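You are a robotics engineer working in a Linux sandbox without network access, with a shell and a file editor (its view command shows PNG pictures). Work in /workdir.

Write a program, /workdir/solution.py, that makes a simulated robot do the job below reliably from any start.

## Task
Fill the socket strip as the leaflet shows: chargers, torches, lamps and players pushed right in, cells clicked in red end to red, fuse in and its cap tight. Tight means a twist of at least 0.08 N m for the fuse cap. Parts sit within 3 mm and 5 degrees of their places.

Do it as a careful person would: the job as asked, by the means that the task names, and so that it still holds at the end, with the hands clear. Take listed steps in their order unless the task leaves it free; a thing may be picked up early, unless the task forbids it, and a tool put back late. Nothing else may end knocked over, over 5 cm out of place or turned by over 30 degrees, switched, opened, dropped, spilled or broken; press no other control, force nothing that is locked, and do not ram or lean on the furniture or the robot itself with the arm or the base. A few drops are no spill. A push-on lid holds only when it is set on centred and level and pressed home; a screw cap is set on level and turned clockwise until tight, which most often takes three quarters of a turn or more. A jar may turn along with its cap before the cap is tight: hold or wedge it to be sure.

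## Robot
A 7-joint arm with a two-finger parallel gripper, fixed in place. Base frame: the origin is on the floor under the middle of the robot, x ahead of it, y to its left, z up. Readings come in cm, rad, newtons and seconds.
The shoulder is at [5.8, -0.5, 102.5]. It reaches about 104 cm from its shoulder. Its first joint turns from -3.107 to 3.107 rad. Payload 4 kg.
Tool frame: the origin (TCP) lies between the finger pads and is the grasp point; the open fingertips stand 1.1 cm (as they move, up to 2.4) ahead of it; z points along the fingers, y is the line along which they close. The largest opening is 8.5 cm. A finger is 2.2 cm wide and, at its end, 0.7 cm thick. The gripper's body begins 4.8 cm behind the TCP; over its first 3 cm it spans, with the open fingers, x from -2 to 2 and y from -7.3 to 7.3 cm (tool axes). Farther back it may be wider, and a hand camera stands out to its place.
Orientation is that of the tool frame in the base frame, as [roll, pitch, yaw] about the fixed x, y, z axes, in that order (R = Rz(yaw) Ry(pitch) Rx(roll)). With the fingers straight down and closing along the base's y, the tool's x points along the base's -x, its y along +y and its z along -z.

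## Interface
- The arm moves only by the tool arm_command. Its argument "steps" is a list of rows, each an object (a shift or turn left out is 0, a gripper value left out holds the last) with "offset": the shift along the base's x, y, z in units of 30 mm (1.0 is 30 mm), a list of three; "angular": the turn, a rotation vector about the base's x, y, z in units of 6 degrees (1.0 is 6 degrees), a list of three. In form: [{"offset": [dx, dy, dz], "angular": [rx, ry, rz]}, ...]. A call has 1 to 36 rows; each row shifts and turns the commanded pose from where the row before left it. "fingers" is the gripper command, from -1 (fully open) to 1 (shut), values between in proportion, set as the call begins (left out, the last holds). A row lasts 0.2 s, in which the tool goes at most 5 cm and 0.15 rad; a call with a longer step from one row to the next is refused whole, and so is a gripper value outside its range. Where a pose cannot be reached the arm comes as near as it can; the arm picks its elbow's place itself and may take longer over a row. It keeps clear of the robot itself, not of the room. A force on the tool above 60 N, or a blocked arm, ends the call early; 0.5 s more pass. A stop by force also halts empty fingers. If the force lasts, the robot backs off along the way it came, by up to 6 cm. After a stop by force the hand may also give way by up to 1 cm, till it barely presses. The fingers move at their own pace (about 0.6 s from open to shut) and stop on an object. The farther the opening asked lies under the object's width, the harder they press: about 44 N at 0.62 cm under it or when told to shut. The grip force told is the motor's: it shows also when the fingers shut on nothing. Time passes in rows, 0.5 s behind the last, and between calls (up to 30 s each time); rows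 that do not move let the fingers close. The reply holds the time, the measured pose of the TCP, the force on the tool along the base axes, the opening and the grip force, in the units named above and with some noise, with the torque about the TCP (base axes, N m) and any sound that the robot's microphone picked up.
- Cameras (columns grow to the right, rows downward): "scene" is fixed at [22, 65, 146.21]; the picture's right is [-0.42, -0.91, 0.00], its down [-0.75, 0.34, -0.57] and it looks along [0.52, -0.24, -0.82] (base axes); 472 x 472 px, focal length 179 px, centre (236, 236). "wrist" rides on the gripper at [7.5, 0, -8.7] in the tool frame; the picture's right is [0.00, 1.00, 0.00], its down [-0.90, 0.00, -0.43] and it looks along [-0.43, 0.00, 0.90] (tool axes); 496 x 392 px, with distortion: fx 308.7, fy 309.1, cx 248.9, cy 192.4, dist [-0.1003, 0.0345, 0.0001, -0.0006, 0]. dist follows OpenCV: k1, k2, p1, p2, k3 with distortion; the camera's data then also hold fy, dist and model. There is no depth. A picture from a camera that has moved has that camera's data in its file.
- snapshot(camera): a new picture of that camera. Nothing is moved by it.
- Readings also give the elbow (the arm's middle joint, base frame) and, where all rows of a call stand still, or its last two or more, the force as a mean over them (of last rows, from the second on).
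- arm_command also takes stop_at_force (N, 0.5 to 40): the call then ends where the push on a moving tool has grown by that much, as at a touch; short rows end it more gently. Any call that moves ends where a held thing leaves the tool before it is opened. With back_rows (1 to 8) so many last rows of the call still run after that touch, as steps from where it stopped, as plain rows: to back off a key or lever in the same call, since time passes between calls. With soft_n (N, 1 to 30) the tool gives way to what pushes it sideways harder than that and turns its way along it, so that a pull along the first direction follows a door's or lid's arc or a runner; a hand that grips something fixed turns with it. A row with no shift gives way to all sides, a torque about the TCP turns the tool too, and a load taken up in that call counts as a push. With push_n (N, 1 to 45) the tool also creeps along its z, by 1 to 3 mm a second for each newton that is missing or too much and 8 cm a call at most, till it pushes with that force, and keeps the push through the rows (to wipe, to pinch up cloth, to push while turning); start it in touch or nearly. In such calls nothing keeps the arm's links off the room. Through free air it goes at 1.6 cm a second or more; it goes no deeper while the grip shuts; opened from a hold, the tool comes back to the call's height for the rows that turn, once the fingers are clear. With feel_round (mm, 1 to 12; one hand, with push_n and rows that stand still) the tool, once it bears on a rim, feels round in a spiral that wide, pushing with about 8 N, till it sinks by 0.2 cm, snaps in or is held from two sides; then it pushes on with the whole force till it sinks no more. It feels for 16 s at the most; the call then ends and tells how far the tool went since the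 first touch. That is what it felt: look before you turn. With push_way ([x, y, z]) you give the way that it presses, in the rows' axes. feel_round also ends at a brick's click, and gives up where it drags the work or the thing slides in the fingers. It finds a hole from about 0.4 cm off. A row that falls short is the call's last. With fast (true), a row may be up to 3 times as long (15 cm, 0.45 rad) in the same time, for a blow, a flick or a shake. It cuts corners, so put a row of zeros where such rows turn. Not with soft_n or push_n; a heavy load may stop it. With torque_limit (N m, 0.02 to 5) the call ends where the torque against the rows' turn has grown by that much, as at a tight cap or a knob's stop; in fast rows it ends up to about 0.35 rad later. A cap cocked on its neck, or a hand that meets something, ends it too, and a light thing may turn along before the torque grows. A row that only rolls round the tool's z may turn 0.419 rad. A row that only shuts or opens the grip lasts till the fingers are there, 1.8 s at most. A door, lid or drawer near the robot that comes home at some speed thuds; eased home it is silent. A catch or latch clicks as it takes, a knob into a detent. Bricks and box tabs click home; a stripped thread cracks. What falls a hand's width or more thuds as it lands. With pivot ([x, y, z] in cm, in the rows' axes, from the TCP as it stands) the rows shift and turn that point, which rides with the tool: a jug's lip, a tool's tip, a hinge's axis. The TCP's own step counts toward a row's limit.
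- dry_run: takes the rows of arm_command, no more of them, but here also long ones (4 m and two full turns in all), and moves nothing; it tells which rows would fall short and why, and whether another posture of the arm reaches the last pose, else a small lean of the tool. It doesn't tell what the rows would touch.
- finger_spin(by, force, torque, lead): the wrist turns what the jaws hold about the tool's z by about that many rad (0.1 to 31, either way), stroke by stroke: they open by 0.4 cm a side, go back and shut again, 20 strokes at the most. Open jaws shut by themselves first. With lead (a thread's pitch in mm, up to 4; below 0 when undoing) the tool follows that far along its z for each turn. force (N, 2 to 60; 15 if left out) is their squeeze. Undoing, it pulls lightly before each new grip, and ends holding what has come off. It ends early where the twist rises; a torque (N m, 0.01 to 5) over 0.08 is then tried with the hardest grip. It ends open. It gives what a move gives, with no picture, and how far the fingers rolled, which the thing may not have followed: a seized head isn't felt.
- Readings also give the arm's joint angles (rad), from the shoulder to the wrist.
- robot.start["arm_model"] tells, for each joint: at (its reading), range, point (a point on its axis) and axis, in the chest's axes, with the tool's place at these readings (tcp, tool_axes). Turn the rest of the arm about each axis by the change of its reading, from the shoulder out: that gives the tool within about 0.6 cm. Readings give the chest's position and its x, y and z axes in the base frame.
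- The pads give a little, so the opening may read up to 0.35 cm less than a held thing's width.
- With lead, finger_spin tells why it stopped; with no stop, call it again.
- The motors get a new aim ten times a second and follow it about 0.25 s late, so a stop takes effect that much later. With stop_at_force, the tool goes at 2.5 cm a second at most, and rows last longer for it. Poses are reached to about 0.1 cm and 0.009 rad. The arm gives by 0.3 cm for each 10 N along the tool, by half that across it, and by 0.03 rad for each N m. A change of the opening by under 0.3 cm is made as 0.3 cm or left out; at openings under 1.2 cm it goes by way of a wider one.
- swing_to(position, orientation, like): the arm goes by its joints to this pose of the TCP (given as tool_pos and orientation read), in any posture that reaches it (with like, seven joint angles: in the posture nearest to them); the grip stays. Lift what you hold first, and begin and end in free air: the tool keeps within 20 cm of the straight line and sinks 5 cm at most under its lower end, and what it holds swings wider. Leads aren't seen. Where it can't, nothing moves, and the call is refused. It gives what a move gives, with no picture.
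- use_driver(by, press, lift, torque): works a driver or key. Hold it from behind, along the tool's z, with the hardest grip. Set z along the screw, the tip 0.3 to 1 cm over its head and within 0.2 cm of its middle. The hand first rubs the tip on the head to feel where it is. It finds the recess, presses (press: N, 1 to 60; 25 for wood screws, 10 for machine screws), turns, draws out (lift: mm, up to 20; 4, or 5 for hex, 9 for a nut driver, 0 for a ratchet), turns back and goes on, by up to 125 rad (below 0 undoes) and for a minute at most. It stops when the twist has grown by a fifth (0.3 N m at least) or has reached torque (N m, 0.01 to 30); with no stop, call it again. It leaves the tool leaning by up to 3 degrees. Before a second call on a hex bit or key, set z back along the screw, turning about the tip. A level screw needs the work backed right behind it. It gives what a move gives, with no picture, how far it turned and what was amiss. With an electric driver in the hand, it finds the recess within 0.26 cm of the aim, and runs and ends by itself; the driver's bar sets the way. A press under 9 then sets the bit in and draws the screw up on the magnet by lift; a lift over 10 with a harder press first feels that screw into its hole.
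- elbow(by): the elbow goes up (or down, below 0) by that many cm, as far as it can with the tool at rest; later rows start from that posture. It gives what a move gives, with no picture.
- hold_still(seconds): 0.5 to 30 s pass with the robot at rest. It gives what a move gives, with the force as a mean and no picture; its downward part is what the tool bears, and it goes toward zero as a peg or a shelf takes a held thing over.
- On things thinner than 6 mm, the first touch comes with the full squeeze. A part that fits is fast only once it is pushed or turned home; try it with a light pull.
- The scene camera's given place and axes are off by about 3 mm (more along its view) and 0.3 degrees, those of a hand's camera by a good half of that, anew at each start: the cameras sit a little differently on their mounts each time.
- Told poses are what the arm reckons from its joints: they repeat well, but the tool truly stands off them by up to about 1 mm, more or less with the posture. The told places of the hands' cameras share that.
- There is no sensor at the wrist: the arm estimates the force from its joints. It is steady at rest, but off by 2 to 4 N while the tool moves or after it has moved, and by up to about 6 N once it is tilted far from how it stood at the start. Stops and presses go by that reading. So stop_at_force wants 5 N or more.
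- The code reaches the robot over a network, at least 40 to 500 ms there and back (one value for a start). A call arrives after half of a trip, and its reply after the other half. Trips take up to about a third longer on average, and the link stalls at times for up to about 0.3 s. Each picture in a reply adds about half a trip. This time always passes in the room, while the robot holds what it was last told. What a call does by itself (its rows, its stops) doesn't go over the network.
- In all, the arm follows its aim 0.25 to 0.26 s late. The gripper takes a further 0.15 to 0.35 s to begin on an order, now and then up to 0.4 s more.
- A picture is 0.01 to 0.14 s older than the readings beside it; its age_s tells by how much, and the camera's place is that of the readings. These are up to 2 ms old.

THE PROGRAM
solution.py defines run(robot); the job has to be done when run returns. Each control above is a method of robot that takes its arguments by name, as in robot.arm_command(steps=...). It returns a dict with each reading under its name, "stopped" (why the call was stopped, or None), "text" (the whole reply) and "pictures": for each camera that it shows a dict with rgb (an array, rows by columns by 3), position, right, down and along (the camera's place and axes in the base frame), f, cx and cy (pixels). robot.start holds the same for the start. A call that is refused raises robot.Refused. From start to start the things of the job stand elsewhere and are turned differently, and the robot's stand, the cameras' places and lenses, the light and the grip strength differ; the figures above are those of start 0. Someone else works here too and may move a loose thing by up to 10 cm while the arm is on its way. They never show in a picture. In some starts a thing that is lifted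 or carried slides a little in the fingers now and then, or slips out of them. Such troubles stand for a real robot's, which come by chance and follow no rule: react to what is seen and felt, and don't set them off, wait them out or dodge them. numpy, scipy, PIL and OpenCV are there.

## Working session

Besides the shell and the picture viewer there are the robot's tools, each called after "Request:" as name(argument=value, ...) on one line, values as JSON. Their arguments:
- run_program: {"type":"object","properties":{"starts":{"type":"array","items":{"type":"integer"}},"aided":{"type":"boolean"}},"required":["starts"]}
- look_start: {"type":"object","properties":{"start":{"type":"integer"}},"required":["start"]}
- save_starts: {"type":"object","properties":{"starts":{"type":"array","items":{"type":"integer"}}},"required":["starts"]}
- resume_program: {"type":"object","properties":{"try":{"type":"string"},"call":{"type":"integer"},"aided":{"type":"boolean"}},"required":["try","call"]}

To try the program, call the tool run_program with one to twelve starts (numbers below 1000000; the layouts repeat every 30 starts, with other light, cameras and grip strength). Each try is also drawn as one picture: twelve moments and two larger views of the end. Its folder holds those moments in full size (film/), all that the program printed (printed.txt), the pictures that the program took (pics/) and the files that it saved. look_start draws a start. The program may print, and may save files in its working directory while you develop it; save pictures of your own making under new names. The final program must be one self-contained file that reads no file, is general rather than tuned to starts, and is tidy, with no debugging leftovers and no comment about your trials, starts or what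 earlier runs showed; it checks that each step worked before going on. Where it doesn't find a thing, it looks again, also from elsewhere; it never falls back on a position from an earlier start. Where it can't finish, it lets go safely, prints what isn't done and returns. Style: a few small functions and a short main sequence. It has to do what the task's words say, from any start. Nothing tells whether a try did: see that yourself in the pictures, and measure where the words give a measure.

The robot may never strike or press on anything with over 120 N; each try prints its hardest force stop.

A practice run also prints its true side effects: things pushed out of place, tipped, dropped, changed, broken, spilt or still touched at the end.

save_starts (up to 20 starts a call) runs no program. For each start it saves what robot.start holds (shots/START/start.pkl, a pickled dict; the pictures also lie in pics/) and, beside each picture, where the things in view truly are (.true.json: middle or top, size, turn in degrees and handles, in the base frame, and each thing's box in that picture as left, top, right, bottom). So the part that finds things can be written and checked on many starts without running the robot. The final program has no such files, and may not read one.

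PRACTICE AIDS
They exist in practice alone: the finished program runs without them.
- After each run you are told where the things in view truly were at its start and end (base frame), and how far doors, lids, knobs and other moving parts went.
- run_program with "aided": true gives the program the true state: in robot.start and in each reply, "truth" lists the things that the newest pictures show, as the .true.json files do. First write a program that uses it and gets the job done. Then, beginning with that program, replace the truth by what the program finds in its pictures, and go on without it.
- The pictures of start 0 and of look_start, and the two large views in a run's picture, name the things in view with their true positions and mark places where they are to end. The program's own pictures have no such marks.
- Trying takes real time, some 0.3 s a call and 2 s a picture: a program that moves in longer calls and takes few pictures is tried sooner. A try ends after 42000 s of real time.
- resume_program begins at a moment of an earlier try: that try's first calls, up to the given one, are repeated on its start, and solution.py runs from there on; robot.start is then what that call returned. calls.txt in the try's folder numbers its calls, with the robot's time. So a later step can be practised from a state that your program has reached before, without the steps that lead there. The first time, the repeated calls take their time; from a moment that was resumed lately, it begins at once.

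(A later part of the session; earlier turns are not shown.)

```bash
cd /workdir; cat src/d_arm.py src/e_plan.py
```

```text
# ---------------------------------------------------------------- the arm

DOWN, OPEN, TOUCH, DEEPER = spun(X, 180), 8.5, 6, 0.06
TAPS = np.array([(0.25, 0), (-0.25, 0), (0, 0)] + sorted(
    [(0.125 * i, 0.2 * j) for i, j in product(range(-6, 7), range(-2, 3)) if (i + j) % 2 == 0 and (j or abs(i) > 2)],
    key=lambda offset: np.hypot(offset[0], 1.7 * offset[1]))[:26])


def heading(tools):
    """The yaw in degrees of a tool that points more or less down."""
    return np.degrees(np.arctan2(tools[..., 1, 0] + tools[..., 0, 1], tools[..., 0, 0] - tools[..., 1, 1]))


class Linkage:
    """The arm's joints, in the base frame."""

    def __init__(self, start):
        model = start["arm_model"]
        chest = pose(start["chest position"], np.array(start["chest axes"]).T)
        points, self.range = apply(chest, [*model["point"], model["tcp"]]), np.array(model["range"])
        self.shoulder = np.append(points[0, :2], points[1, 2])
        chain = [self.shoulder, points[3], points[5], points[7]]
        self.upper, self.lower, self.hand = np.linalg.norm(np.diff(chain, axis=0), axis=1)

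    def to_wrist(self, tools):
        """From the shoulder to the wrist's centre."""
        return tools[..., :3, 3] - self.hand * tools[..., :3, 2] - self.shoulder

    def within_reach(self, tools):
        """The poses, drawn level toward the shoulder as far as they are out of reach."""
        wrist, longest = self.to_wrist(tools), abs(self.upper + self.lower * np.exp(0.22j))
        excess = np.linalg.norm(wrist[..., :2], axis=-1, keepdims=True) - np.sqrt(longest ** 2 - wrist[..., 2:] ** 2)
        return pose(-unit(wrist * [1, 1, 0]) * excess.clip(0)) @ tools

    def roll(self, tools):
        """In degrees: the arm's direction, and how far the hand is turned from it."""
        x, y, _ = np.moveaxis(self.to_wrist(tools), -1, 0)
        direction = np.degrees(np.arctan2(y, x))
        return direction, (heading(tools) - direction + 180) % 360 - 180

    def postures(self, tools):
        """The elbow-up joint angles for tool poses, and how many rad they keep from their limits."""
        x, y, z = np.moveaxis(self.to_wrist(tools), -1, 0)
        span, upper, lower = np.sqrt(x * x + y * y + z * z), self.upper, self.lower
        elbow = np.arccos(np.clip((span ** 2 - upper ** 2 - lower ** 2) / (2 * upper * lower), -1, 1))
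        lift = np.arctan2(np.hypot(x, y), z) - np.arctan2(lower * np.sin(elbow), upper + lower * np.cos(elbow))
        swing = np.arctan2(y, x)
        wrist = (spun(Y, -(lift + elbow) / DEG) @ spun(Z, -swing / DEG) @ tools @ spun(Z, 180))[..., :3, :3]
        sideways, bend = -np.arctan2(wrist[..., 1, 2], wrist[..., 0, 2]), np.arccos(np.clip(wrist[..., 2, 2], -1, 1))
        spin = -np.arctan2(wrist[..., 2, 1], -wrist[..., 2, 0])
        joints = np.stack([swing, lift, 0 * lift, elbow, sideways, bend, spin], axis=-1)
        slack = np.minimum(joints - self.range[:, 0], self.range[:, 1] - joints)
        slack[..., 3] = np.minimum(slack[..., 3], elbow - 0.25)
        return joints, slack.min(-1)


def between(start, goal, step):
    """Evenly spaced poses that lead from one pose to another, the first left out."""
    shift, twist = goal[:3, 3] - start[:3, 3], turn_vector(goal[:3, :3] @ start[:3, :3].T)
    count = int(np.ceil(max(np.linalg.norm(shift) / step, np.linalg.norm(twist) / 0.12, 1)))
    shares = np.arange(1, count + 1)[:, None] / count
    return pose(start[:3, 3] + shares * shift, turn(shares * twist) @ start[:3, :3])


class Setback(Exception):
    """A step did not go as planned."""


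class Arm:
    """Moves the tool. Its poses are in the bench frame."""

    def __init__(self, robot):
        self.robot, self.reply, self.link = robot, robot.start, Linkage(robot.start)
        self.bench, self.commanded, self.heard = np.eye(4), self.told(), ""

    def told(self):
        return pose(self.reply["tool_pos"], Rotation.from_euler("xyz", self.reply["orientation"]).as_matrix())

    @property
    def tool(self):
        return inverse(self.bench) @ self.told()

    @property
    def aim(self):
        return inverse(self.bench) @ self.commanded

    @property
    def width(self):
        return self.reply["width"]

    @property
    def clicked(self):
        return "snap" in self.heard

    @property
    def lost_hold(self):
        return "left the tool" in str(self.reply["stopped"])

    @property
    def out_of_reach(self):
        return any("reach" in key for key in self.reply) or "reach" in str(self.reply["stopped"])

    def within_reach(self, tools):
        return inverse(self.bench) @ self.link.within_reach(self.bench @ tools)

    def call(self, control, goal, **arguments):
        """Runs one of the robot's controls; tells whether the tool got to the goal, a pose in the base frame."""
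        try:
            self.reply = control(**arguments)
        except self.robot.Refused as refusal:
            raise Setback(f"the robot refused a move ({refusal})") from None
        self.heard += str(self.reply.get("heard", ""))
        there = goal is not None and not self.reply["stopped"] and not self.out_of_reach
        self.commanded = goal if there else self.told()
        if self.lost_hold:
            raise Setback("it left the fingers")
        return there

    def follow(self, poses, **options):
        """Leads the tool through the poses; tells whether it got to the last."""
        for part in np.array_split(self.link.within_reach(self.bench @ poses), (len(poses) + 35) // 36):
            path = np.concatenate([self.commanded[None], part])
            twists = turn_vector(path[1:, :3, :3] @ np.swapaxes(path[:-1, :3, :3], 1, 2))
            rows = [{"offset": (shift / 3).tolist(), "angular": (twist / DEG / 6).tolist()}
                    for shift, twist in zip(np.diff(path[:, :3, 3], axis=0), twists)]
            if not self.call(self.robot.arm_command, part[-1], steps=rows, **options):
                return False
        return True

    def move(self, goal, step=2.5, **options):
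        return self.follow(between(self.aim, goal, step), **options)

    def travel(self, poses):
        """Like follow, through free air; on the way the elbow is raised whenever it has drifted down."""
        for part in np.array_split(poses, (len(poses) + 19) // 20):
            if not self.follow(part):
                return False
            if abs(self.reply["joint angles"][2]) > 0.75:
                self.call(self.robot.elbow, None, by=30)
                self.move(part[-1])
        return True

    def swing(self, goal):
        goal = self.link.within_reach(self.bench @ goal)
        return self.call(self.robot.swing_to, goal, position=goal[:3, 3].tolist(),
                         orientation=Rotation.from_matrix(goal[:3, :3]).as_euler("xyz").tolist(),
                         like=self.link.postures(goal)[0].tolist())

    def grip(self, width):
        self.follow(self.aim[None], fingers=float(np.clip(1 - 2 * width / OPEN, -1, 1)))

    def lower(self, goal, gently):
        """Goes straight to the goal and stops at a touch. Before the slow last stretch it corrects its aim."""
        back = (self.aim - goal)[:3, 3]
        near = pose(unit(back) * np.clip(np.linalg.norm(back) - 0.7, 0, gently)) @ goal
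        if not self.follow(np.concatenate([between(self.aim, near, 0.5), [near]]), stop_at_force=TOUCH):
            return False
        self.commanded = self.told()
        path = np.concatenate([between(self.aim, near, 0.5), between(near, goal, 0.17)])
        return self.follow(path, stop_at_force=TOUCH)

    def tap(self, touch):
        """Lifts, goes over the pose and presses lightly past it; gives the height at which the tool is held up."""
        over = raised(touch, 0.6)
        self.follow(np.array([raised(self.aim, over[2, 3] - self.aim[2, 3])] * 2 + [over] * 2))
        self.move(raised(touch, -0.5), 0.3)
        return self.tool[2, 3]

    def seek(self, goal):
        """From a touch over the goal, taps round about till one spot lets the held part in deeper, and stays there."""
        across = unit(np.cross(goal[:3, 1], Z))
        touches = pose(TAPS @ [across, np.cross(Z, across)]) @ raised(goal, self.tool[2, 3] - goal[2, 3])
        heights = []
        for touch in touches:
            heights.append(self.tap(touch))
            rim, deepest = np.sort(heights)[-2:].mean() - DEEPER, touches[np.argmin(heights)]
            if len(heights) > 2 and min(heights) < rim and (heights[-1] < rim or self.tap(deepest) < rim):
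                return
        self.tap(deepest)

    def feel_round(self):
        """Lets the robot feel, with a light push, for the hole or the neck that the held part fits; ends at a touch."""
        self.call(self.robot.arm_command, None, steps=[{}] * 3, push_n=8, feel_round=4, push_way=[0, 0, -1])
        self.move(raised(self.aim, -2.5), 0.2, stop_at_force=TOUCH)

    def press(self, force, lowest=0):
        """Pushes straight down, ever harder up to the force, down to the lowest height, or till a click, and tells
        whether one came. The arm bends under the push, so it eases off toward where it began."""
        start = self.tool
        for _ in range(16):
            push = self.reply["ft_force"][2]
            if self.clicked or push > force or self.tool[2, 3] < lowest:
                break
            if not self.move(raised(self.aim, -0.5 if push < force - 10 else -0.25), 0.17):
                break
        self.move(pose([*start[:2, 3], self.tool[2, 3]], self.aim[:3, :3]), 0.5)
        return self.clicked


# ---------------------------------------------------------------- planning

GAP, ASKEW, EXTRA_MOVE, STROKE = 0.35, 8, 7, 6
FURNITURE = pile(pile(np.zeros(MAP_SIZE, np.float32), STANDS, np.eye(4)), STRIP, np.eye(4))
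NEIGHBOURS = np.float32(1.9 * (MAP_X > NEIGHBOURS_X))
HAND = np.float32(np.vstack([WRIST.surface(2.0)] + [fingers(width).surface(1.3) for width in (0.6, 4.5, OPEN)]))
HAND_HULL = HAND[ConvexHull(HAND).vertices]
VIEW_TURNS = np.array([spun(Z, yaw) @ spun(X, roll) @ spun(Y, pitch) @ DOWN for yaw, roll, pitch
                       in product(range(0, 360, 15), range(-40, 41, 10), range(-40, 41, 10))])
SHUT, SHOVES = -2 * GAP, VIEW_TURNS.reshape(24, -1, 4, 4)[::3].reshape(-1, 4, 4) @ pose(-Z * finger_reach(0))
SHOVES[:, 2, 3] += abs(SHOVES[:, 2, :2]) @ [1.1, 0.7] - 0.15


@lru_cache(maxsize=None)
def hand_points(width):
    """Points on the fingers as they close on a part of this width, and on the rest of the hand."""
    shut, apart = fingers(width), fingers(width + 2 * GAP)
    ends, base = np.vstack([shut.surface(0.6), apart.surface(0.45)]), finger_reach(width) - 3.6
    rest = apart.surface(1.0)
    return np.float32(ends[ends[:, 2] > base]), np.float32(np.vstack([rest[rest[:, 2] < base], WRIST.surface(1.6)]))


def room(tools, points, *maps):
    """For each height map and each pose of the tool: how far the points that it carries stay over the map."""
    rows = [np.zeros((len(maps), 0))]
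    for first in range(0, len(tools), 200):
        carried = apply(np.float32(tools[first:first + 200]), points)
        cells = np.ravel_multi_index(map_cells(carried), MAP_SIZE)
        rows.append([(carried[..., 2] - heights.take(cells)).min(1) for heights in maps])
    return np.hstack(rows)


def way_out(tool):
    """The direction nearest to straight up in which the fingers can leave a part."""
    return unit(Z - tool[:3, 1] * tool[2, 1])


def hover(tool, way, points, heights):
    """The first pose from the tool's along the way at which the points are well clear."""
    poses = pose(np.outer(np.arange(2, 22, 0.5), way)) @ tool
    return poses[np.argmax(room(poses, points, padded(heights, 1.3))[0] > 0)]


def wall_room(tools):
    return tools[:, 0, 3] + (tools[:, 0, :3] @ HAND_HULL.T).min(1) - WALL_X


def posture_costs(arm, tools):
    """Infinite out of reach, at the wall, or where the wrist would flip; rising near those limits."""
    (joints, slack), (_, roll) = arm.link.postures(arm.bench @ tools), arm.link.roll(arm.bench @ tools)
    sideways, bend, spin = joints[:, 4:].T
    costs = 8 * (0.25 - slack).clip(0) + (spin / 1.8) ** 2 + 0.5 * sideways ** 2 + 10 * (0.45 - bend).clip(0)
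    wrist_free = (abs(sideways) < 2) & (bend > 0.22) & (abs(spin) < 2.8) & (abs(spin - roll * DEG) < 3)
    return np.where((slack > 0.02) & wrist_free & (wall_room(tools) > 0), costs, np.inf)


class Cramped(Setback):
    """The hand has no room to take a part."""


class Planner:
    """Weighs the ways of taking a part and putting it down among the obstacles; a bold one makes do with less room."""

    def __init__(self, arm, kind, heights, bold=False):
        self.arm, self.kind, self.heights, self.leniency = arm, kind, heights, 7 * bold
        self.maps = [padded(heights, margin) for margin in ((0, 0.2, 0.3, 1.3) if bold else (0.08, 0.25, 0.5, 1.3))]

    def costs(self, tools, widths, lean):
        """The cost of each pose of the hand round a part; infinite if it leans too far, is out of reach or collides."""
        leans = np.degrees(np.arccos(-tools[:, 2, 2].clip(-1, 1)))
        slants = np.degrees(np.arcsin(abs(tools[:, 2, 1]).clip(0, 1)))
        allowed = (leans < lean + self.leniency) & (slants < 33 + self.leniency)
        costs = np.where(allowed, 5 * (leans / lean) ** 2 + (slants / 15) ** 2, np.inf)
        i = np.flatnonzero(costs < np.inf)
        costs[i] += np.maximum(posture_costs(self.arm, tools[i]), posture_costs(self.arm, raised(tools[i], 7)))
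        for width in np.unique(widths):
            tips, rest = hand_points(width)
            for points, maps, penalties in (tips, self.maps[:3], (np.inf, 3, 1)), (rest, self.maps[2:], (np.inf, 1.5)):
                i = np.flatnonzero((costs < np.inf) & (widths == width))
                costs[i] += np.where(room(tools[i], points, *maps).T < 0, penalties, 0).sum(1)
        return costs

    def holds(self, at, grasps, widths, final):
        """The tool's poses and their costs, by twin and by grasp, for the part at a pose."""
        tools = raised(at, final * self.kind.drop) @ self.kind.twins[:, None] @ grasps
        costs = self.costs(tools.reshape(-1, 4, 4), np.tile(widths, len(tools)), self.kind.lean if final else 63)
        costs = costs.reshape(tools.shape[:2])
        if final and self.kind is KINDS["cap"]:
            costs = np.max([np.roll(costs, step, 0) for step in range(STROKE + 1)], 0)
        return tools, costs

    def free_seats(self):
        loose = padded(np.float32(self.heights > FURNITURE), 0.6) - 0.6
        points = np.float32(self.kind.shape.surface(0.7))
        return [seat for seat in self.kind.seats if not loose[map_cells(apply(seat, points))].any()]

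    def table_places(self, rests):
        """Poses on the bare table, at the spots that are farthest from everything else."""
        bare = (self.heights == 0) & (MAP_Y > TABLE_FRONT + 0.5) & (MAP_X > WALL_X + 2)
        space = cv2.distanceTransform(np.uint8(bare), cv2.DIST_L2, 5) * MAP_STEP
        left, places, shape = space * (MAP_Y < 10), [], self.kind.shape
        for _ in range(10):
            x, y = MAP_X.flat[left.argmax()], MAP_Y.flat[left.argmax()]
            left[np.hypot(MAP_X - x, MAP_Y - y) < 5] = 0
            for yaw, rest in product(range(0, 360, 45), rests):
                at = pose([x, y, 0]) @ spun(Z, yaw) @ pose(-apply(rest, shape.middle) * [1, 1, 0]) @ rest
                if space[map_cells(apply(at, shape.surface(0.7)))].min() > 1.0:
                    places.append(at)
        return places

    def way_station(self, at, in_hand, width):
        """Where to put a held part down for a new grasp: in a seat, on the table, or at last just as it is held."""
        as_held = raised(at, -apply(at, self.kind.shape.corners)[:, 2].min())
        for places in (self.free_seats(), self.table_places(self.kind.lying), self.table_places([as_held])):
            costs = [self.holds(place, inverse(in_hand)[None], [width], False)[1].min() for place in places]
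            if min(costs, default=np.inf) < np.inf:
                return places[np.argmin(costs)]
        raise Setback("there is no room to put it down")

    def takings(self, at):
        """For each grasp: the tool's pose, the part's pose in the hand, and the cost. In a cramped place the hand may
        come a little askew; the fingers then straighten the part as they close."""
        grasps, widths, _ = self.kind.grasps
        stances = nudged(at, self.kind.shape.middle, np.outer([0, -ASKEW, ASKEW], [0, 0, 0, 0, 0, DEG]))
        tools, costs = map(np.concatenate, zip(*(self.holds(stance, grasps, widths, False) for stance in stances)))
        costs[len(self.kind.twins):] += 5
        best, each = costs.argmin(0), np.arange(len(grasps))
        return tools[best, each], inverse(tools[best, each]) @ stances[best // len(self.kind.twins)], costs[best, each]

    def first_move(self, at, goal, whim):
        """The grasp (the tool's pose, the part's pose in the hand, its width) and where to put the part: at its goal
        or, if no one grasp serves for that, at a place on the way."""
        (grasps, widths, own), (tools, in_hands, taking) = self.kind.grasps, self.takings(at)
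        own = own + whim(len(own))
        onward, places = self.holds(goal, grasps, widths, True)[1].min(0), np.tile(goal, (len(own), 1, 1))
        taking = taking + own
        for layer, stages in enumerate((self.free_seats, lambda: self.table_places(self.kind.lying))):
            if (taking + onward).min() < taking.min() + EXTRA_MOVE * (layer + 1.5) or taking.min() == np.inf:
                break
            stages = [(stage, self.holds(stage, grasps, widths, False)[1].min(0)) for stage in stages()]
            for _ in range(layer + 1):
                for stage, costs, rest in [(stage, costs, (costs + own + onward).min()) for stage, costs in stages]:
                    total = costs + rest + EXTRA_MOVE + whim(1)
                    places[total < onward], onward = stage, np.minimum(total, onward)
        best = (taking + onward).argmin()
        if taking[best] + onward[best] == np.inf:
            raise Cramped("there is no way to take it")
        return (tools[best], in_hands[best], widths[best]), places[best]

    def can_take(self, at):
        return self.takings(at)[2].min() < np.inf

    def fingertips(self, point):
        """The best pose in which the shut fingers touch the point from above."""
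        tools = pose(point) @ SHOVES
        costs = self.costs(tools, np.full(len(tools), SHUT), 25)
        if costs.min() == np.inf:
            raise Cramped("there is no way to press on it")
        return tools[costs.argmin()]

    def shove(self, at, whim):
        """The first and last pose of the shut fingers as they slide the part, best to where it can be taken."""
        shape, options = self.kind.shape, []
        body, middle = np.float32(apply(at, shape.surface(0.3))), apply(at, shape.middle)
        beside = Planner(self.arm, self.kind, pile(self.heights.copy(), shape, at), bold=True)
        alone, ground = Planner(self.arm, self.kind, self.heights, bold=True), cv2.erode(self.heights, np.ones((5, 5)))
        for way in spun(Z, np.arange(0, 360, 45))[:, :3, 0]:
            gaps = np.array(list(product((1.3, 2.2), np.arange(-0.9, 1, 0.3))))
            tips = middle + ((body - middle) @ way).min() * way + gaps @ [-way, np.cross(Z, way)]
            starts = (pose(tips)[:, None] @ SHOVES).reshape(-1, 4, 4)
            costs = beside.costs(starts, np.full(len(starts), SHUT), 50) + np.repeat(abs(gaps).sum(1) * 2, len(SHOVES))
            for length in range(2, 36, 2):
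                starts, costs, slide = starts[costs < np.inf], costs[costs < np.inf], pose(way * length)
                blocked = room(slide[None], body, ground)[0, 0] < -0.2
                if not len(starts) or blocked or middle[1] + way[1] * length < TABLE_FRONT + 2:
                    break
                costs = np.maximum(costs, alone.costs(slide @ starts, np.full(len(starts), SHUT), 50))
                start, free = starts[costs.argmin()], costs.min() < np.inf and self.can_take(slide @ at)
                cost = costs.min() + length / 3 + 25 * (not free) + whim(1)[0]
                options.append((cost, start, pose(way * (length + 1)) @ start))
                if free:
                    break
        cost, *stroke = min(options, key=lambda option: option[0], default=[np.inf])
        if cost == np.inf:
            raise Setback("there is no way to get at it")
        return stroke


def vantage(arm, points, distance, wanted, heights, screens, other):
    """The tool's pose from which the camera sees the points best: about as far off and as turned as wanted, and not
    along the same line as the other view."""
    target, shares = points.mean(0), np.array([1, 1.2, 1.45])
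    tools = pose(target) @ VIEW_TURNS @ pose(-apply(CAMERA, np.outer(shares * distance, Z)))[:, None]
    costs = ((swing_angle(tools, wanted) / 25) ** 2 + 6 * (shares[:, None] - 1)).ravel()
    tools = tools.reshape(-1, 4, 4)
    eyes = (tools @ CAMERA)[:, :3, 3]
    costs += posture_costs(arm, tools)
    if other is not None:
        costs += ((35 - angle(eyes - target, other.pose[:3, 3] - target)).clip(0) / 8) ** 2
    i = np.argsort(costs)[:500]
    hidden = 1 - in_sight(points, eyes[i, None], screens).mean(1)
    costs = np.where(room(tools[i], HAND, padded(heights, 1.8))[0] > 0, costs[i] + 12 * hidden, np.inf)
    if costs.min() == np.inf:
        raise Setback("there is no place to look from")
    return tools[i[costs.argmin()]]


def glide(arm, goal):
    """Poses from the tool's to the goal, both included. The hand turns the way that its wrist allows, and it leans
    less on the way if the wrist would else come straight."""
    ends = np.array([arm.aim, goal])
    yaws = heading(ends)
    leans = turn_vector((ends @ inverse(spun(Z, yaws) @ DOWN))[:, :3, :3])
    yaws[1] = yaws[0] + np.diff(arm.link.roll(arm.bench @ ends)).sum()
    twist = np.ptp(yaws) * DEG + np.linalg.norm(leans[1] - leans[0])
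    count = int(max(np.linalg.norm((goal - arm.aim)[:3, 3]) / 2, twist / 0.11)) + 2
    for righting in (0, 0.5, 1):
        tilts = np.linspace(*leans, count) * (1 - righting * np.sin(np.linspace(0, np.pi, count)))[:, None]
        path = pose(np.linspace(*ends[:, :3, 3], count), turn(tilts)) @ spun(Z, np.linspace(*yaws, count)) @ DOWN
        sideways, bend = arm.link.postures(arm.bench @ path)[0][:, 4:6].T
        if abs(sideways).max() < 2.2 and bend.min() > min(0.4, *bend[[0, -1]] - 0.05):
            break
    return path


def ridge(needs):
    """The lowest profile over the needs and their neighbours that rises once and falls once."""
    needs = maximum_filter1d(needs.clip(0), 3)
    return np.minimum(np.maximum.accumulate(needs), np.maximum.accumulate(needs[::-1])[::-1])


def route(arm, goal, points, heights):
    """Poses that lead the tool to the goal: off the wall, within reach, and no higher than clears everything."""
    path, clear = glide(arm, goal), padded(heights, 1.25)
    for _ in range(3):
        path[:, 0, 3] += ridge(-wall_room(path))
        path = arm.within_reach(path)
        path[:, 2, 3] += ridge(-room(path, points, clear)[0])
    legs = [between(a, b, 2.6) for a, b in zip([arm.aim, *path], [*path, goal]) if not np.allclose(a, b)]
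    return np.concatenate([*legs, [goal]])
```

```bash
cd /workdir; cat src/c_vision.py
```

```text
# ---------------------------------------------------------------- the height map

MAP_CORNER, MAP_SIZE, MAP_STEP = np.array([-50.0, -22.0]), (1050, 540), 0.1
MAP_X, MAP_Y = np.float32(np.indices(MAP_SIZE) * MAP_STEP + MAP_CORNER[:, None, None])


def map_cells(points):
    cells = ((points[..., :2] - np.float32(MAP_CORNER)) / MAP_STEP + 0.5).astype(np.int32)
    return np.clip(cells[..., 0], 0, MAP_SIZE[0] - 1), np.clip(cells[..., 1], 0, MAP_SIZE[1] - 1)


def pile(heights, shape, at, tones=None):
    """Raises the height map to the top of the shape; notes in 'tones' how bright it is from above."""
    for (colour, corners), planes in zip(shape.solids, np.split(shape.planes @ inverse(at), shape.first[1:])):
        i, j = map_cells(apply(at, corners))
        patch = np.s_[i.min():i.max() + 1, j.min():j.max() + 1]
        x, y = (np.float32(np.mgrid[patch]).T * MAP_STEP + MAP_CORNER).T
        top, bottom = np.full(x.shape, np.inf), np.full(x.shape, -np.inf)
        for a, b, c, d in planes:
            level = -(a * x + b * y + d) / np.copysign(max(abs(c), 1e-4), c)
            np.minimum(top, level, out=top) if not np.signbit(c) else np.maximum(bottom, level, out=bottom)
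        higher = (top > bottom) & (top > heights[patch])
        heights[patch][higher] = top[higher]
        if tones is not None:
            tones[patch][higher] = COLOURS[colour][1][0]
    return heights


def padded(heights, margin):
    size = 2 * int(round(margin / MAP_STEP)) + 1
    return cv2.dilate(heights, cv2.getStructuringElement(cv2.MORPH_ELLIPSE, (size, size))) + margin


def in_sight(points, eye, heights):
    """Whether the line from each point to the eye stays over the height map."""
    line = points[..., None, :] + unit(eye - points)[..., None, :] * np.geomspace(0.3, 12, 20)[:, None]
    return (line[..., 2] + 0.1 > heights[map_cells(line)]).all(-1)


# ---------------------------------------------------------------- seeing

# A colour has a spread, and runs from its lit to its shaded tint. A tint is (brightness, red over green,
# green over blue), in logarithms and relative to the white of the strip. Steel also mirrors any other tint.
COLOURS = {
    "white": (0.05, (0.15, -0.02, -0.04), (-0.6, 0.06, 0.15)),
    "grey": (0.05, (-0.3, -0.04, -0.08), (-1.15, 0.08, 0.22)),
    "black": (0.06, (-1.0, -0.04, -0.08), (-2.1, 0.15, 0.3)),
    "hole": (0.1, (-1.15, 0.0, 0.0), (-2.2, 0.16, 0.3)),
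    "void": (0.15, (-2.4, 0.1, 0.2), (-2.8, 0.05, 0.1)),
    "steel": (0.09, (0.1, -0.06, -0.12), (-0.85, 0.15, 0.25)),
    "brass": (0.16, (-0.45, 0.2, 0.85), (-1.4, 0.3, 1.0)),
    "brown": (0.06, (-0.45, 0.2, 0.22), (-1.4, 0.3, 0.5)),
    "teal": (0.14, (-0.5, -0.6, -0.09), (-1.1, -0.65, 0.05), (-1.9, -0.8, 0.15)),
    "purple": (0.11, (-0.5, 0.18, -0.5), (-1.2, 0.3, -0.48), (-1.9, 0.48, -0.7)),
    "red": (0.12, (-0.4, 0.65, -0.08), (-0.85, 1.02, 0.1), (-1.6, 0.78, 0.3)),
    "green": (0.12, (-0.4, -0.45, 0.25), (-0.85, -0.68, 0.5), (-1.6, -0.3, 0.62)),
    "blue": (0.1, (-0.55, -0.35, -0.68), (-1.4, -0.1, -0.15)),
    "pink": (0.09, (-0.1, 0.48, -0.32), (-1.05, 0.57, 0.06)),
    "orange": (0.11, (-0.4, 0.57, 0.68), (-1.3, 0.66, 0.8)),
    "yellow": (0.12, (-0.2, 0.13, 0.7), (-0.8, 0.21, 1.55), (-1.5, 0.28, 1.05)),
    "wood": (0.06, (-0.2, 0.08, 0.15), (-1.6, 0.16, 0.35)),
    "table": (0.05, (-0.4, 0.1, 0.08), (-1.8, 0.16, 0.2)),
    "shadow": (0.08, (-1.3, 0.2, 0.5), (-1.9, 0.32, 1.0)),
    "wall": (0.07, (-0.35, 0.2, 0.7), (-1.0, 0.25, 0.85))}
TINT_CORNER, TINT_STEP, TINT_SIZE = np.array([-2.8, -1.3, -1.1]), np.array([0.1, 0.03, 0.05]), (36, 92, 64)
DIRECTIONS = sphere(260)
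SKIN_POINTS, EDGE_POINTS, BORDER = 64, 72, 24
TRUST_RESTING, TRUST_SEATED, TRUST_PLACED, TRUST_UNMOVED, TRUST_ASTRAY = 1.2, 1.3, 1.5, 1.15, 0.85


def colour_table():
    """For each colour and each tint: how sure it is that the tint is this colour and not the background."""
    tints, likeness = np.indices(TINT_SIZE).reshape(3, -1).T * TINT_STEP + TINT_CORNER, {}
    for name, (scatter, *course) in COLOURS.items():
        scale = np.array([0.25, scatter, 1.7 * scatter])
        course = np.linspace(course[:-1], course[1:], 30).reshape(-1, 3)
        likeness[name] = (1 + KDTree(course / scale).query(tints / scale)[0] ** 2 / 8) ** -5
    background = 0.03 + 0.7 * likeness["table"] + 0.4 * likeness["wood"] + 0.5 * (likeness["wall"] + likeness["shadow"])
    return np.float32([np.maximum(own / (own + background), 0.5 * (name == "steel")) for name, own in likeness.items()])


COLOUR_TABLE = colour_table()


def colour_numbers(shape):
    return np.array([list(COLOURS).index(colour) for colour, _ in shape.solids])


class View:
    """A picture without its lens distortion. Its camera's 'pose' is in the bench frame."""

    def __init__(self, picture):
        rows, columns = picture["rgb"].shape[:2]
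        fx, fy = picture["f"], picture.get("fy", picture["f"])
        lens = np.array([[fx, 0, picture["cx"]], [0, fy, picture["cy"]], [0, 0, 1]])
        self.lens = lens + np.outer([BORDER, BORDER, 0], Z)
        x, y = cv2.initUndistortRectifyMap(lens, np.array(picture.get("dist", [0] * 5), float), None, self.lens,
                                           (columns + 2 * BORDER, rows + 2 * BORDER), cv2.CV_32FC1)
        self.rgb = cv2.remap(np.float32(picture["rgb"]), x, y, cv2.INTER_CUBIC, borderMode=cv2.BORDER_REPLICATE).clip(0)
        self.free = np.uint8((x > 2) & (y > 2) & (x < columns - 3) & (y < rows - 3))
        self.free[[0, -1]] = self.free[:, [0, -1]] = 0
        axes = np.column_stack([picture["right"], picture["down"], picture["along"]])
        self.pose = self.told = pose(picture["position"], Rotation.from_matrix(axes).as_matrix())

    def balance(self, white):
        logs = np.log(cv2.GaussianBlur(self.rgb, (0, 0), 0.6) / np.float32(white) + 0.04)
        tints = logs @ np.float32([[1 / 3, 1, 0], [1 / 3, -1, 1], [1 / 3, 0, -1]])
        cells = np.round((tints - TINT_CORNER) / TINT_STEP).astype(int)
        self.codes = np.ravel_multi_index(np.moveaxis(cells, -1, 0), TINT_SIZE, mode="clip").astype(np.int32)
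        self.tints = tints * np.float32([1, 1, 0.7])
        self.roots = np.sqrt(self.rgb / np.float32(white))

    def without(self, solids, margin):
        """A copy in which what the solids hide, and a margin of pixels round it, is not free."""
        view = copy(self)
        view.free = self.free.copy()
        for solid in (apply(inverse(self.pose), points) for points in solids):
            rays = (solid / np.maximum(solid[:, 2:], 0.5)) @ self.lens.T
            rim = cv2.convexHull(np.int32(rays[:, :2].round()))
            cv2.fillConvexPoly(view.free, rim, 0)
            cv2.polylines(view.free, [rim], True, 0, 2 * margin)
        return view

    def project(self, points):
        rays = apply(np.float32(self.lens @ inverse(self.pose)[:3]), points)
        return rays[..., :2] / np.maximum(rays[..., 2:], 1e-3)

    def pixels(self, spots):
        """Indices into the flattened picture; spots outside it fall on its rim, which is never free."""
        rows, columns = self.free.shape
        return (np.clip(spots[..., 1] + 0.5, 0, rows - 1).astype(np.int32) * columns
                + np.clip(spots[..., 0] + 0.5, 0, columns - 1).astype(np.int32))

    def shows(self, points):
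        return self.free.take(self.pixels(self.project(points))) > 0


@lru_cache(maxsize=None)
def template(shape, direction):
    """What the shape shows from one of the DIRECTIONS: skin and edge points, the edges' sides, the colours, and
    which edges are on its outline."""
    eye = shape.middle + DIRECTIONS[direction] * 25
    skin, facing, skin_solid = shape.faces(eye)
    edge, _, side, edge_solid = shape.outline(eye)
    i, j = spread(facing, SKIN_POINTS)[0], spread(np.ones(len(edge)), EDGE_POINTS)[0]
    sides = np.vstack([0 * skin[i], -side[j], side[j]])
    colours = colour_numbers(shape)[np.concatenate([skin_solid[i], edge_solid[j]])]
    outermost = ~shape.hides(2 * (edge[j] + 0.1 * side[j]) - eye, eye)
    return np.float32(np.vstack([skin[i], edge[j], edge[j]])), np.float32(sides), colours, outermost


def agreement(shape, poses, views, step=0.13, heights=None):
    """From 0 to 1 for each pose: the shape's colours are where they should be, and change across its edges."""
    sums, counts, edges = np.zeros((2, len(poses))), np.zeros((2, len(poses))), np.s_[:, SKIN_POINTS:]
    for view in views:
        eyes = np.einsum("nji,nj->ni", poses[:, :3, :3], view.pose[:3, 3] - poses[:, :3, 3]) - shape.middle
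        used, which = np.unique((np.float32(eyes) @ np.float32(DIRECTIONS.T)).argmax(1), return_inverse=True)
        points, sides, colours, outermost = (np.array(column) for column in zip(*(template(shape, d) for d in used)))
        points = apply(np.float32(poses), (points + step * sides)[which])
        pixels = view.pixels(view.project(points))
        inner, outer = pixels[:, :-EDGE_POINTS], pixels[:, -EDGE_POINTS:]
        match = COLOUR_TABLE[colours[which], view.codes.take(inner)]
        tints = view.tints.reshape(-1, 3)
        contrast = tints.take(inner[edges], 0) - tints.take(outer, 0)
        contrast = np.einsum("nmk,nmk->nm", contrast, contrast)
        beyond = COLOUR_TABLE[colours[which][edges], view.codes.take(outer)] * outermost[which]
        match[edges] = (0.25 + 0.75 * match[edges]) * (1 - 0.6 * beyond ** 2) * contrast / (contrast + 0.04)
        weight = view.free.take(inner) * (20 / np.linalg.norm(eyes, axis=1, keepdims=True))
        if heights is not None:
            weight *= in_sight(points[:, :-EDGE_POINTS], view.pose[:3, 3], heights)
        sums += np.add.reduceat(match * weight, [0, SKIN_POINTS], axis=1).T
        counts += np.add.reduceat(weight, [0, SKIN_POINTS], axis=1).T
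    return np.sqrt(((sums + 2) / (counts + 10)).prod(0))


def edge_misses(shape, at, view, reach, heights):
    """The shape's edges against the nearest edges in the picture: for each point its place, the pixels
    that it should move, and the pixels that it moves by for each cm along the bench's axes."""
    eye = view.pose[:3, 3]
    points, along, side, solid = shape.outline(apply(inverse(at), eye))
    points, along, side = apply(at, points), along @ at[:3, :3].T, side @ at[:3, :3].T
    spots = view.project(points)
    across = unit(view.project(points + 0.01 * along) - spots)[:, ::-1] * [1, -1]
    gain = np.stack([((view.project(points + 0.01 * axis) - spots) * across).sum(1) * 100 for axis in (X, Y, Z)], 1)
    outward = np.sign((gain * side).sum(1, keepdims=True))
    steps = np.arange(-reach - 2, reach + 2.01, 0.25)
    lines = np.float32(spots[:, None] + (across * outward)[:, None] * steps[:, None])
    pixels = view.pixels(lines)
    keep = view.free.take(pixels).all(1) & (True if heights is None else in_sight(points, eye, heights))
    if not keep.any():
        return np.zeros((0, 3)), np.zeros(0), np.zeros((0, 3))
    profile = cv2.remap(view.roots, lines[keep], None, cv2.INTER_CUBIC)
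    slope = np.linalg.norm(profile[:, 4:] - profile[:, :-4], axis=2)
    before, here, after = slope[:, 5:-7], slope[:, 6:-6], slope[:, 7:-5]
    own = COLOUR_TABLE[colour_numbers(shape)[solid[keep], None], view.codes.take(pixels[keep])]
    polarity = 0.3 + own[:, :-16] * (1 - 0.5 * own[:, 16:])
    merit = ((here >= before) & (here >= after) & (here > 0.025)) * np.minimum(here, 0.15) * polarity
    best = np.arange(len(merit)), (merit * np.exp(-0.5 * (steps[8:-8] / reach) ** 2)).argmax(1)
    bend = np.maximum(2 * here[best] - before[best] - after[best], 1e-6)
    misses = steps[8:-8][best[1]] + 0.125 * (after[best] - before[best]) / bend
    found = merit[best] > 0
    return points[keep][found], misses[found], (gain * outward)[keep][found]


def twist_rows(points, gain, centre):
    return np.hstack([gain, np.cross(points - centre, gain)])


def robust_solve(rows, misses, scale, stiffness, drift):
    """The change that fits most of the misses, held back by a prior from which we have already drifted."""
    change = np.zeros(rows.shape[1])
    for width in (3 * scale, 2 * scale, scale, scale, scale):
        weighted = rows.T / (1 + ((misses - rows @ change) / width) ** 2) ** 2 / (1 + scale ** 2)
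        change = np.linalg.solve(weighted @ rows + stiffness, weighted @ misses - stiffness @ drift)
    return change


def leeway(shift, degrees, axes=np.eye(3)):
    """The stiffness of a prior that leaves so much play along and about the axes."""
    both = np.kron(np.eye(2), axes)
    return both @ np.diag(np.concatenate([np.ones(3) * shift, np.ones(3) * degrees * DEG]) ** -2.0) @ both.T


def refine(shape, at, views, stiffness, heights=None, reaches=(4, 3, 2, 1.5)):
    """The pose nearby at which the shape's edges lie on those in the pictures."""
    drift = np.zeros(6)
    for reach in reaches:
        points, misses, gain = map(np.concatenate, zip(*(edge_misses(shape, at, v, reach, heights) for v in views)))
        change = robust_solve(twist_rows(points, gain, apply(at, shape.middle)), misses, 0.4 * reach, stiffness, drift)
        at, drift = nudged(at, shape.middle, change), drift + change
    return at


def distinct(shape, poses, scores, count, apart):
    """The best of the poses, no two of them with all corners nearer to each other than 'apart'."""
    probes, chosen, scores = apply(poses, shape.middle + np.diag(np.ptp(shape.corners, axis=0) / 2)), [], scores.copy()
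    while len(chosen) < count and scores.max() > 0:
        chosen.append(scores.argmax())
        scores[np.linalg.norm(probes - probes[chosen[-1]], axis=2).max(1) < apart] = 0
    return poses[chosen]


def climb(shape, poses, views, play, rng, axes=np.eye(3)):
    """Moves each pose by shrinking random steps to where it agrees best with the pictures."""
    blur = min(0.35, 0.3 * np.ptp(shape.corners, axis=0).min())
    for share in np.geomspace(1, 0.2, 8):
        changes = rng.normal(size=(len(poses), 40, 6)) * play * share @ np.kron(np.eye(2), axes.T)
        changes[:, 0] = 0
        tries = nudged(poses[:, None], shape.middle, changes).reshape(-1, 4, 4)
        scores = agreement(shape, tries, views, max(0.13, blur * share ** 0.6)).reshape(len(poses), -1)
        weights = np.exp((scores - scores.max(1, keepdims=True)) / (0.3 * scores.std(1, keepdims=True) + 1e-6))
        poses = nudged(poses, shape.middle, np.einsum("nm,nmk->nk", weights / weights.sum(1, keepdims=True), changes))
    return poses


def coloured_spots(kind, views, heights, area, count=10):
    """Places over the height map, within the area, round which all views show the colour of such a part."""
    colour, size, step = kind.colour, kind.size, min(0.7, kind.size / 2)
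    grid = np.mgrid[WALL_X:50:step, TABLE_FRONT:MAP_Y[area].max():step, step + 0.1:12:1.7 * step]
    grid = np.float32(np.moveaxis(grid, 0, -1))
    total, seen = np.zeros(grid.shape[:3]), np.full(grid.shape[:3], 0.3)
    for view in views:
        match = COLOUR_TABLE[list(COLOURS).index(colour)].take(view.codes)
        blur = 0.3 * size * view.lens[0, 0] / view.pose[2, 3]
        match = cv2.GaussianBlur(match, (0, 0), blur) - 0.6 * cv2.GaussianBlur(match, (0, 0), 2.5 * blur)
        pixels = view.pixels(view.project(grid))
        total += match.take(pixels) * view.free.take(pixels)
        seen += view.free.take(pixels)
    over = grid[..., 2] - padded(heights, 0.4 * step)[map_cells(grid)]
    scores, spots = total / seen * ((over > 0) & (over < 10 * step) & area[map_cells(grid)]), []
    while len(spots) < count and scores.max() > 0.06:
        spots.append(grid[np.unravel_index(scores.argmax(), scores.shape)])
        scores[np.linalg.norm(grid[..., :2] - spots[-1][:2], axis=-1) < 1 + 0.7 * size] = 0
    return spots


def at_rest(shape, poses, heights, ground):
    """From 0 to 1 for each pose: the shape neither floats over the ground nor is sunk in the heights."""
    points = apply(np.float32(poses), np.float32(shape.surface(shape.radius / 3)))
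    cells = map_cells(points)
    floating = (points[..., 2] - ground[cells]).min(1).clip(0)
    return np.exp(-floating / 3) * (points[..., 2] > heights[cells] - 0.3).mean(1)


def settled(shape, at, heights):
    """The pose into which the shape sinks and tips under its weight."""
    ground = cv2.erode(heights, np.ones((5, 5))) - 5 * (MAP_Y < TABLE_FRONT)
    for _ in range(3):
        points = apply(at, shape.surface(shape.radius / 10))
        rises = twist_rows(points, np.tile(Z, (len(points), 1)), apply(at, shape.middle))[:, 2:5]
        gaps = points[:, 2] - ground[map_cells(points)]
        near = (gaps > -0.7) & (gaps < 2)
        change = linprog([1, 0, 0], -rises[near], gaps[near], bounds=[(-1, 2), (-0.15, 0.15), (-0.15, 0.15)]).x
        at = nudged(at, shape.middle, np.array([0, 0, *change, 0]))
    return at


def laid(shape, at, views, heights):
    """The pose nearby at which the shape both rests and has its edges on those in the pictures."""
    level = leeway(np.array([0.3, 0.3, 0.01]), np.array([0.2, 0.2, 8]))
    for reaches in ((4, 3), (2, 1.5)):
        at = refine(shape, settled(shape, at, heights), views, level, heights, reaches)
    return at


def nearest_views(views, point):
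    return sorted((v for v in views if v.shows(point)), key=lambda v: np.linalg.norm(v.pose[:3, 3] - point))[:3]


def fitted(shape, poses, views, heights):
    """Pairs of agreement and pose: the poses refined on the pictures' edges, the first two also laid to rest."""
    free = np.array([refine(shape, at, views, leeway(0.3, 8), heights) for at in poses])
    poses = np.concatenate([free, [laid(shape, at, views, heights) for at in free[:2]]])
    scores = agreement(shape, poses, views, heights=heights) * at_rest(shape, poses, heights, padded(heights, 0.5))
    return list(zip(scores * np.where(np.arange(len(poses)) < len(free), 1, TRUST_RESTING), poses))


def scattered(kind, spot, level, rng, count=2400):
    """Random poses round the spot, on the table or at the level; in a third of them the part leans on something."""
    leans = turn(rng.normal(size=(count, 3)) * [0.45, 0.45, 0] * (rng.random((count, 1)) < 1 / 3))
    turns = spun(Z, rng.uniform(0, 360, count)) @ pose(rotation=leans)
    poses = turns @ kind.rests[rng.integers(len(kind.rests), size=count)]
    middles = spot[:2] + rng.normal(size=(count, 2)) * (0.2 + 0.15 * kind.size)
    bottoms = rng.uniform(0, 1.2, count) + rng.choice([0, 0, level], count)
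    poses[:, :2, 3] += middles - apply(poses, kind.anchor)[:, :2]
    poses[:, 2, 3] += bottoms - apply(poses, kind.shape.corners)[..., 2].min(1)
    return poses


def search(kind, spots, views, heights, rng):
    """Pairs of agreement and pose: resting poses near the spots that agree with the pictures."""
    shape, seeds, ground, results = kind.shape, [], padded(heights, 0.5), []
    for spot in spots:
        near, poses = nearest_views(views, spot), scattered(kind, spot, max(ground[map_cells(spot)] - 1.2, 0), rng)
        scores = agreement(shape, poses, near, 0.35) * at_rest(shape, poses, heights, ground)
        seeds.append((scores.max(), distinct(shape, poses, scores, 10, 0.5 * shape.radius), near))
    for first, poses, near in sorted(seeds, key=lambda seed: -seed[0])[:3]:
        if len(poses) and all(first > 0.6 * score for score, _ in results):
            poses = climb(shape, poses, near, np.array([0.4, 0.4, 0.4, 0.16, 0.16, 0.2]), rng)
            poses = distinct(shape, poses, agreement(shape, poses, near, heights=heights), 4, 0.5)
            results += fitted(shape, poses, near, heights)
    return results


def locate(kind, spots, seats, last, area, views, heights, rng):
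    """The part's agreement with the pictures and its pose within the area. The seats are pairs of trust and pose.
    More is asked of a pose among the neighbour's things; of two as good, that near the last one wins."""
    def unmoved(at):
        return last is not None and np.linalg.norm(apply(at - last, shape.middle)) < 1.5

    shape, results = kind.shape, search(kind, spots, views, heights, rng)
    if last is not None and (near := nearest_views(views, apply(last, shape.middle))):
        results += fitted(shape, [last], near, heights)
    results = [(score * TRUST_ASTRAY ** (apply(at, shape.middle)[0] > NEIGHBOURS_X), at) for score, at in results]
    for trust, at in seats:
        near = nearest_views(views, apply(at, shape.middle))
        if near and agreement(shape, at[None], near, 0.3, heights)[0] > 0.3:
            at = refine(shape, at, near, leeway(0.06, 1), heights)
            results.append((trust * agreement(shape, at[None], near, heights=heights)[0], at))
    results = [(score, at) for score, at in results if area[map_cells(apply(at, shape.middle))]]
    return max(results, key=lambda result: result[0] * TRUST_UNMOVED ** unmoved(result[1]), default=(0, None))


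def seating(kind, goal, views, heights):
    """The pose of a part at its goal: the goal itself, unless the pictures plainly show it standing high or askew."""
    tilts = range(-kind.play, kind.play + 1, 2)
    lifts, about_x, about_y = np.array(list(product((0, 0.12, 0.35, 0.7), tilts, tilts))).T
    poses = pose(goal[:3, 3] + np.outer(lifts, Z)) @ spun(X, about_x) @ spun(Y, about_y) @ pose(rotation=goal[:3, :3])
    scores = agreement(kind.shape, poses, views, heights=heights)
    amiss = (lifts > 0.3) | (np.hypot(about_x, about_y) > 3)
    return poses[scores.argmax()] if scores.max() > 1.03 * scores[~amiss].max() else goal
```

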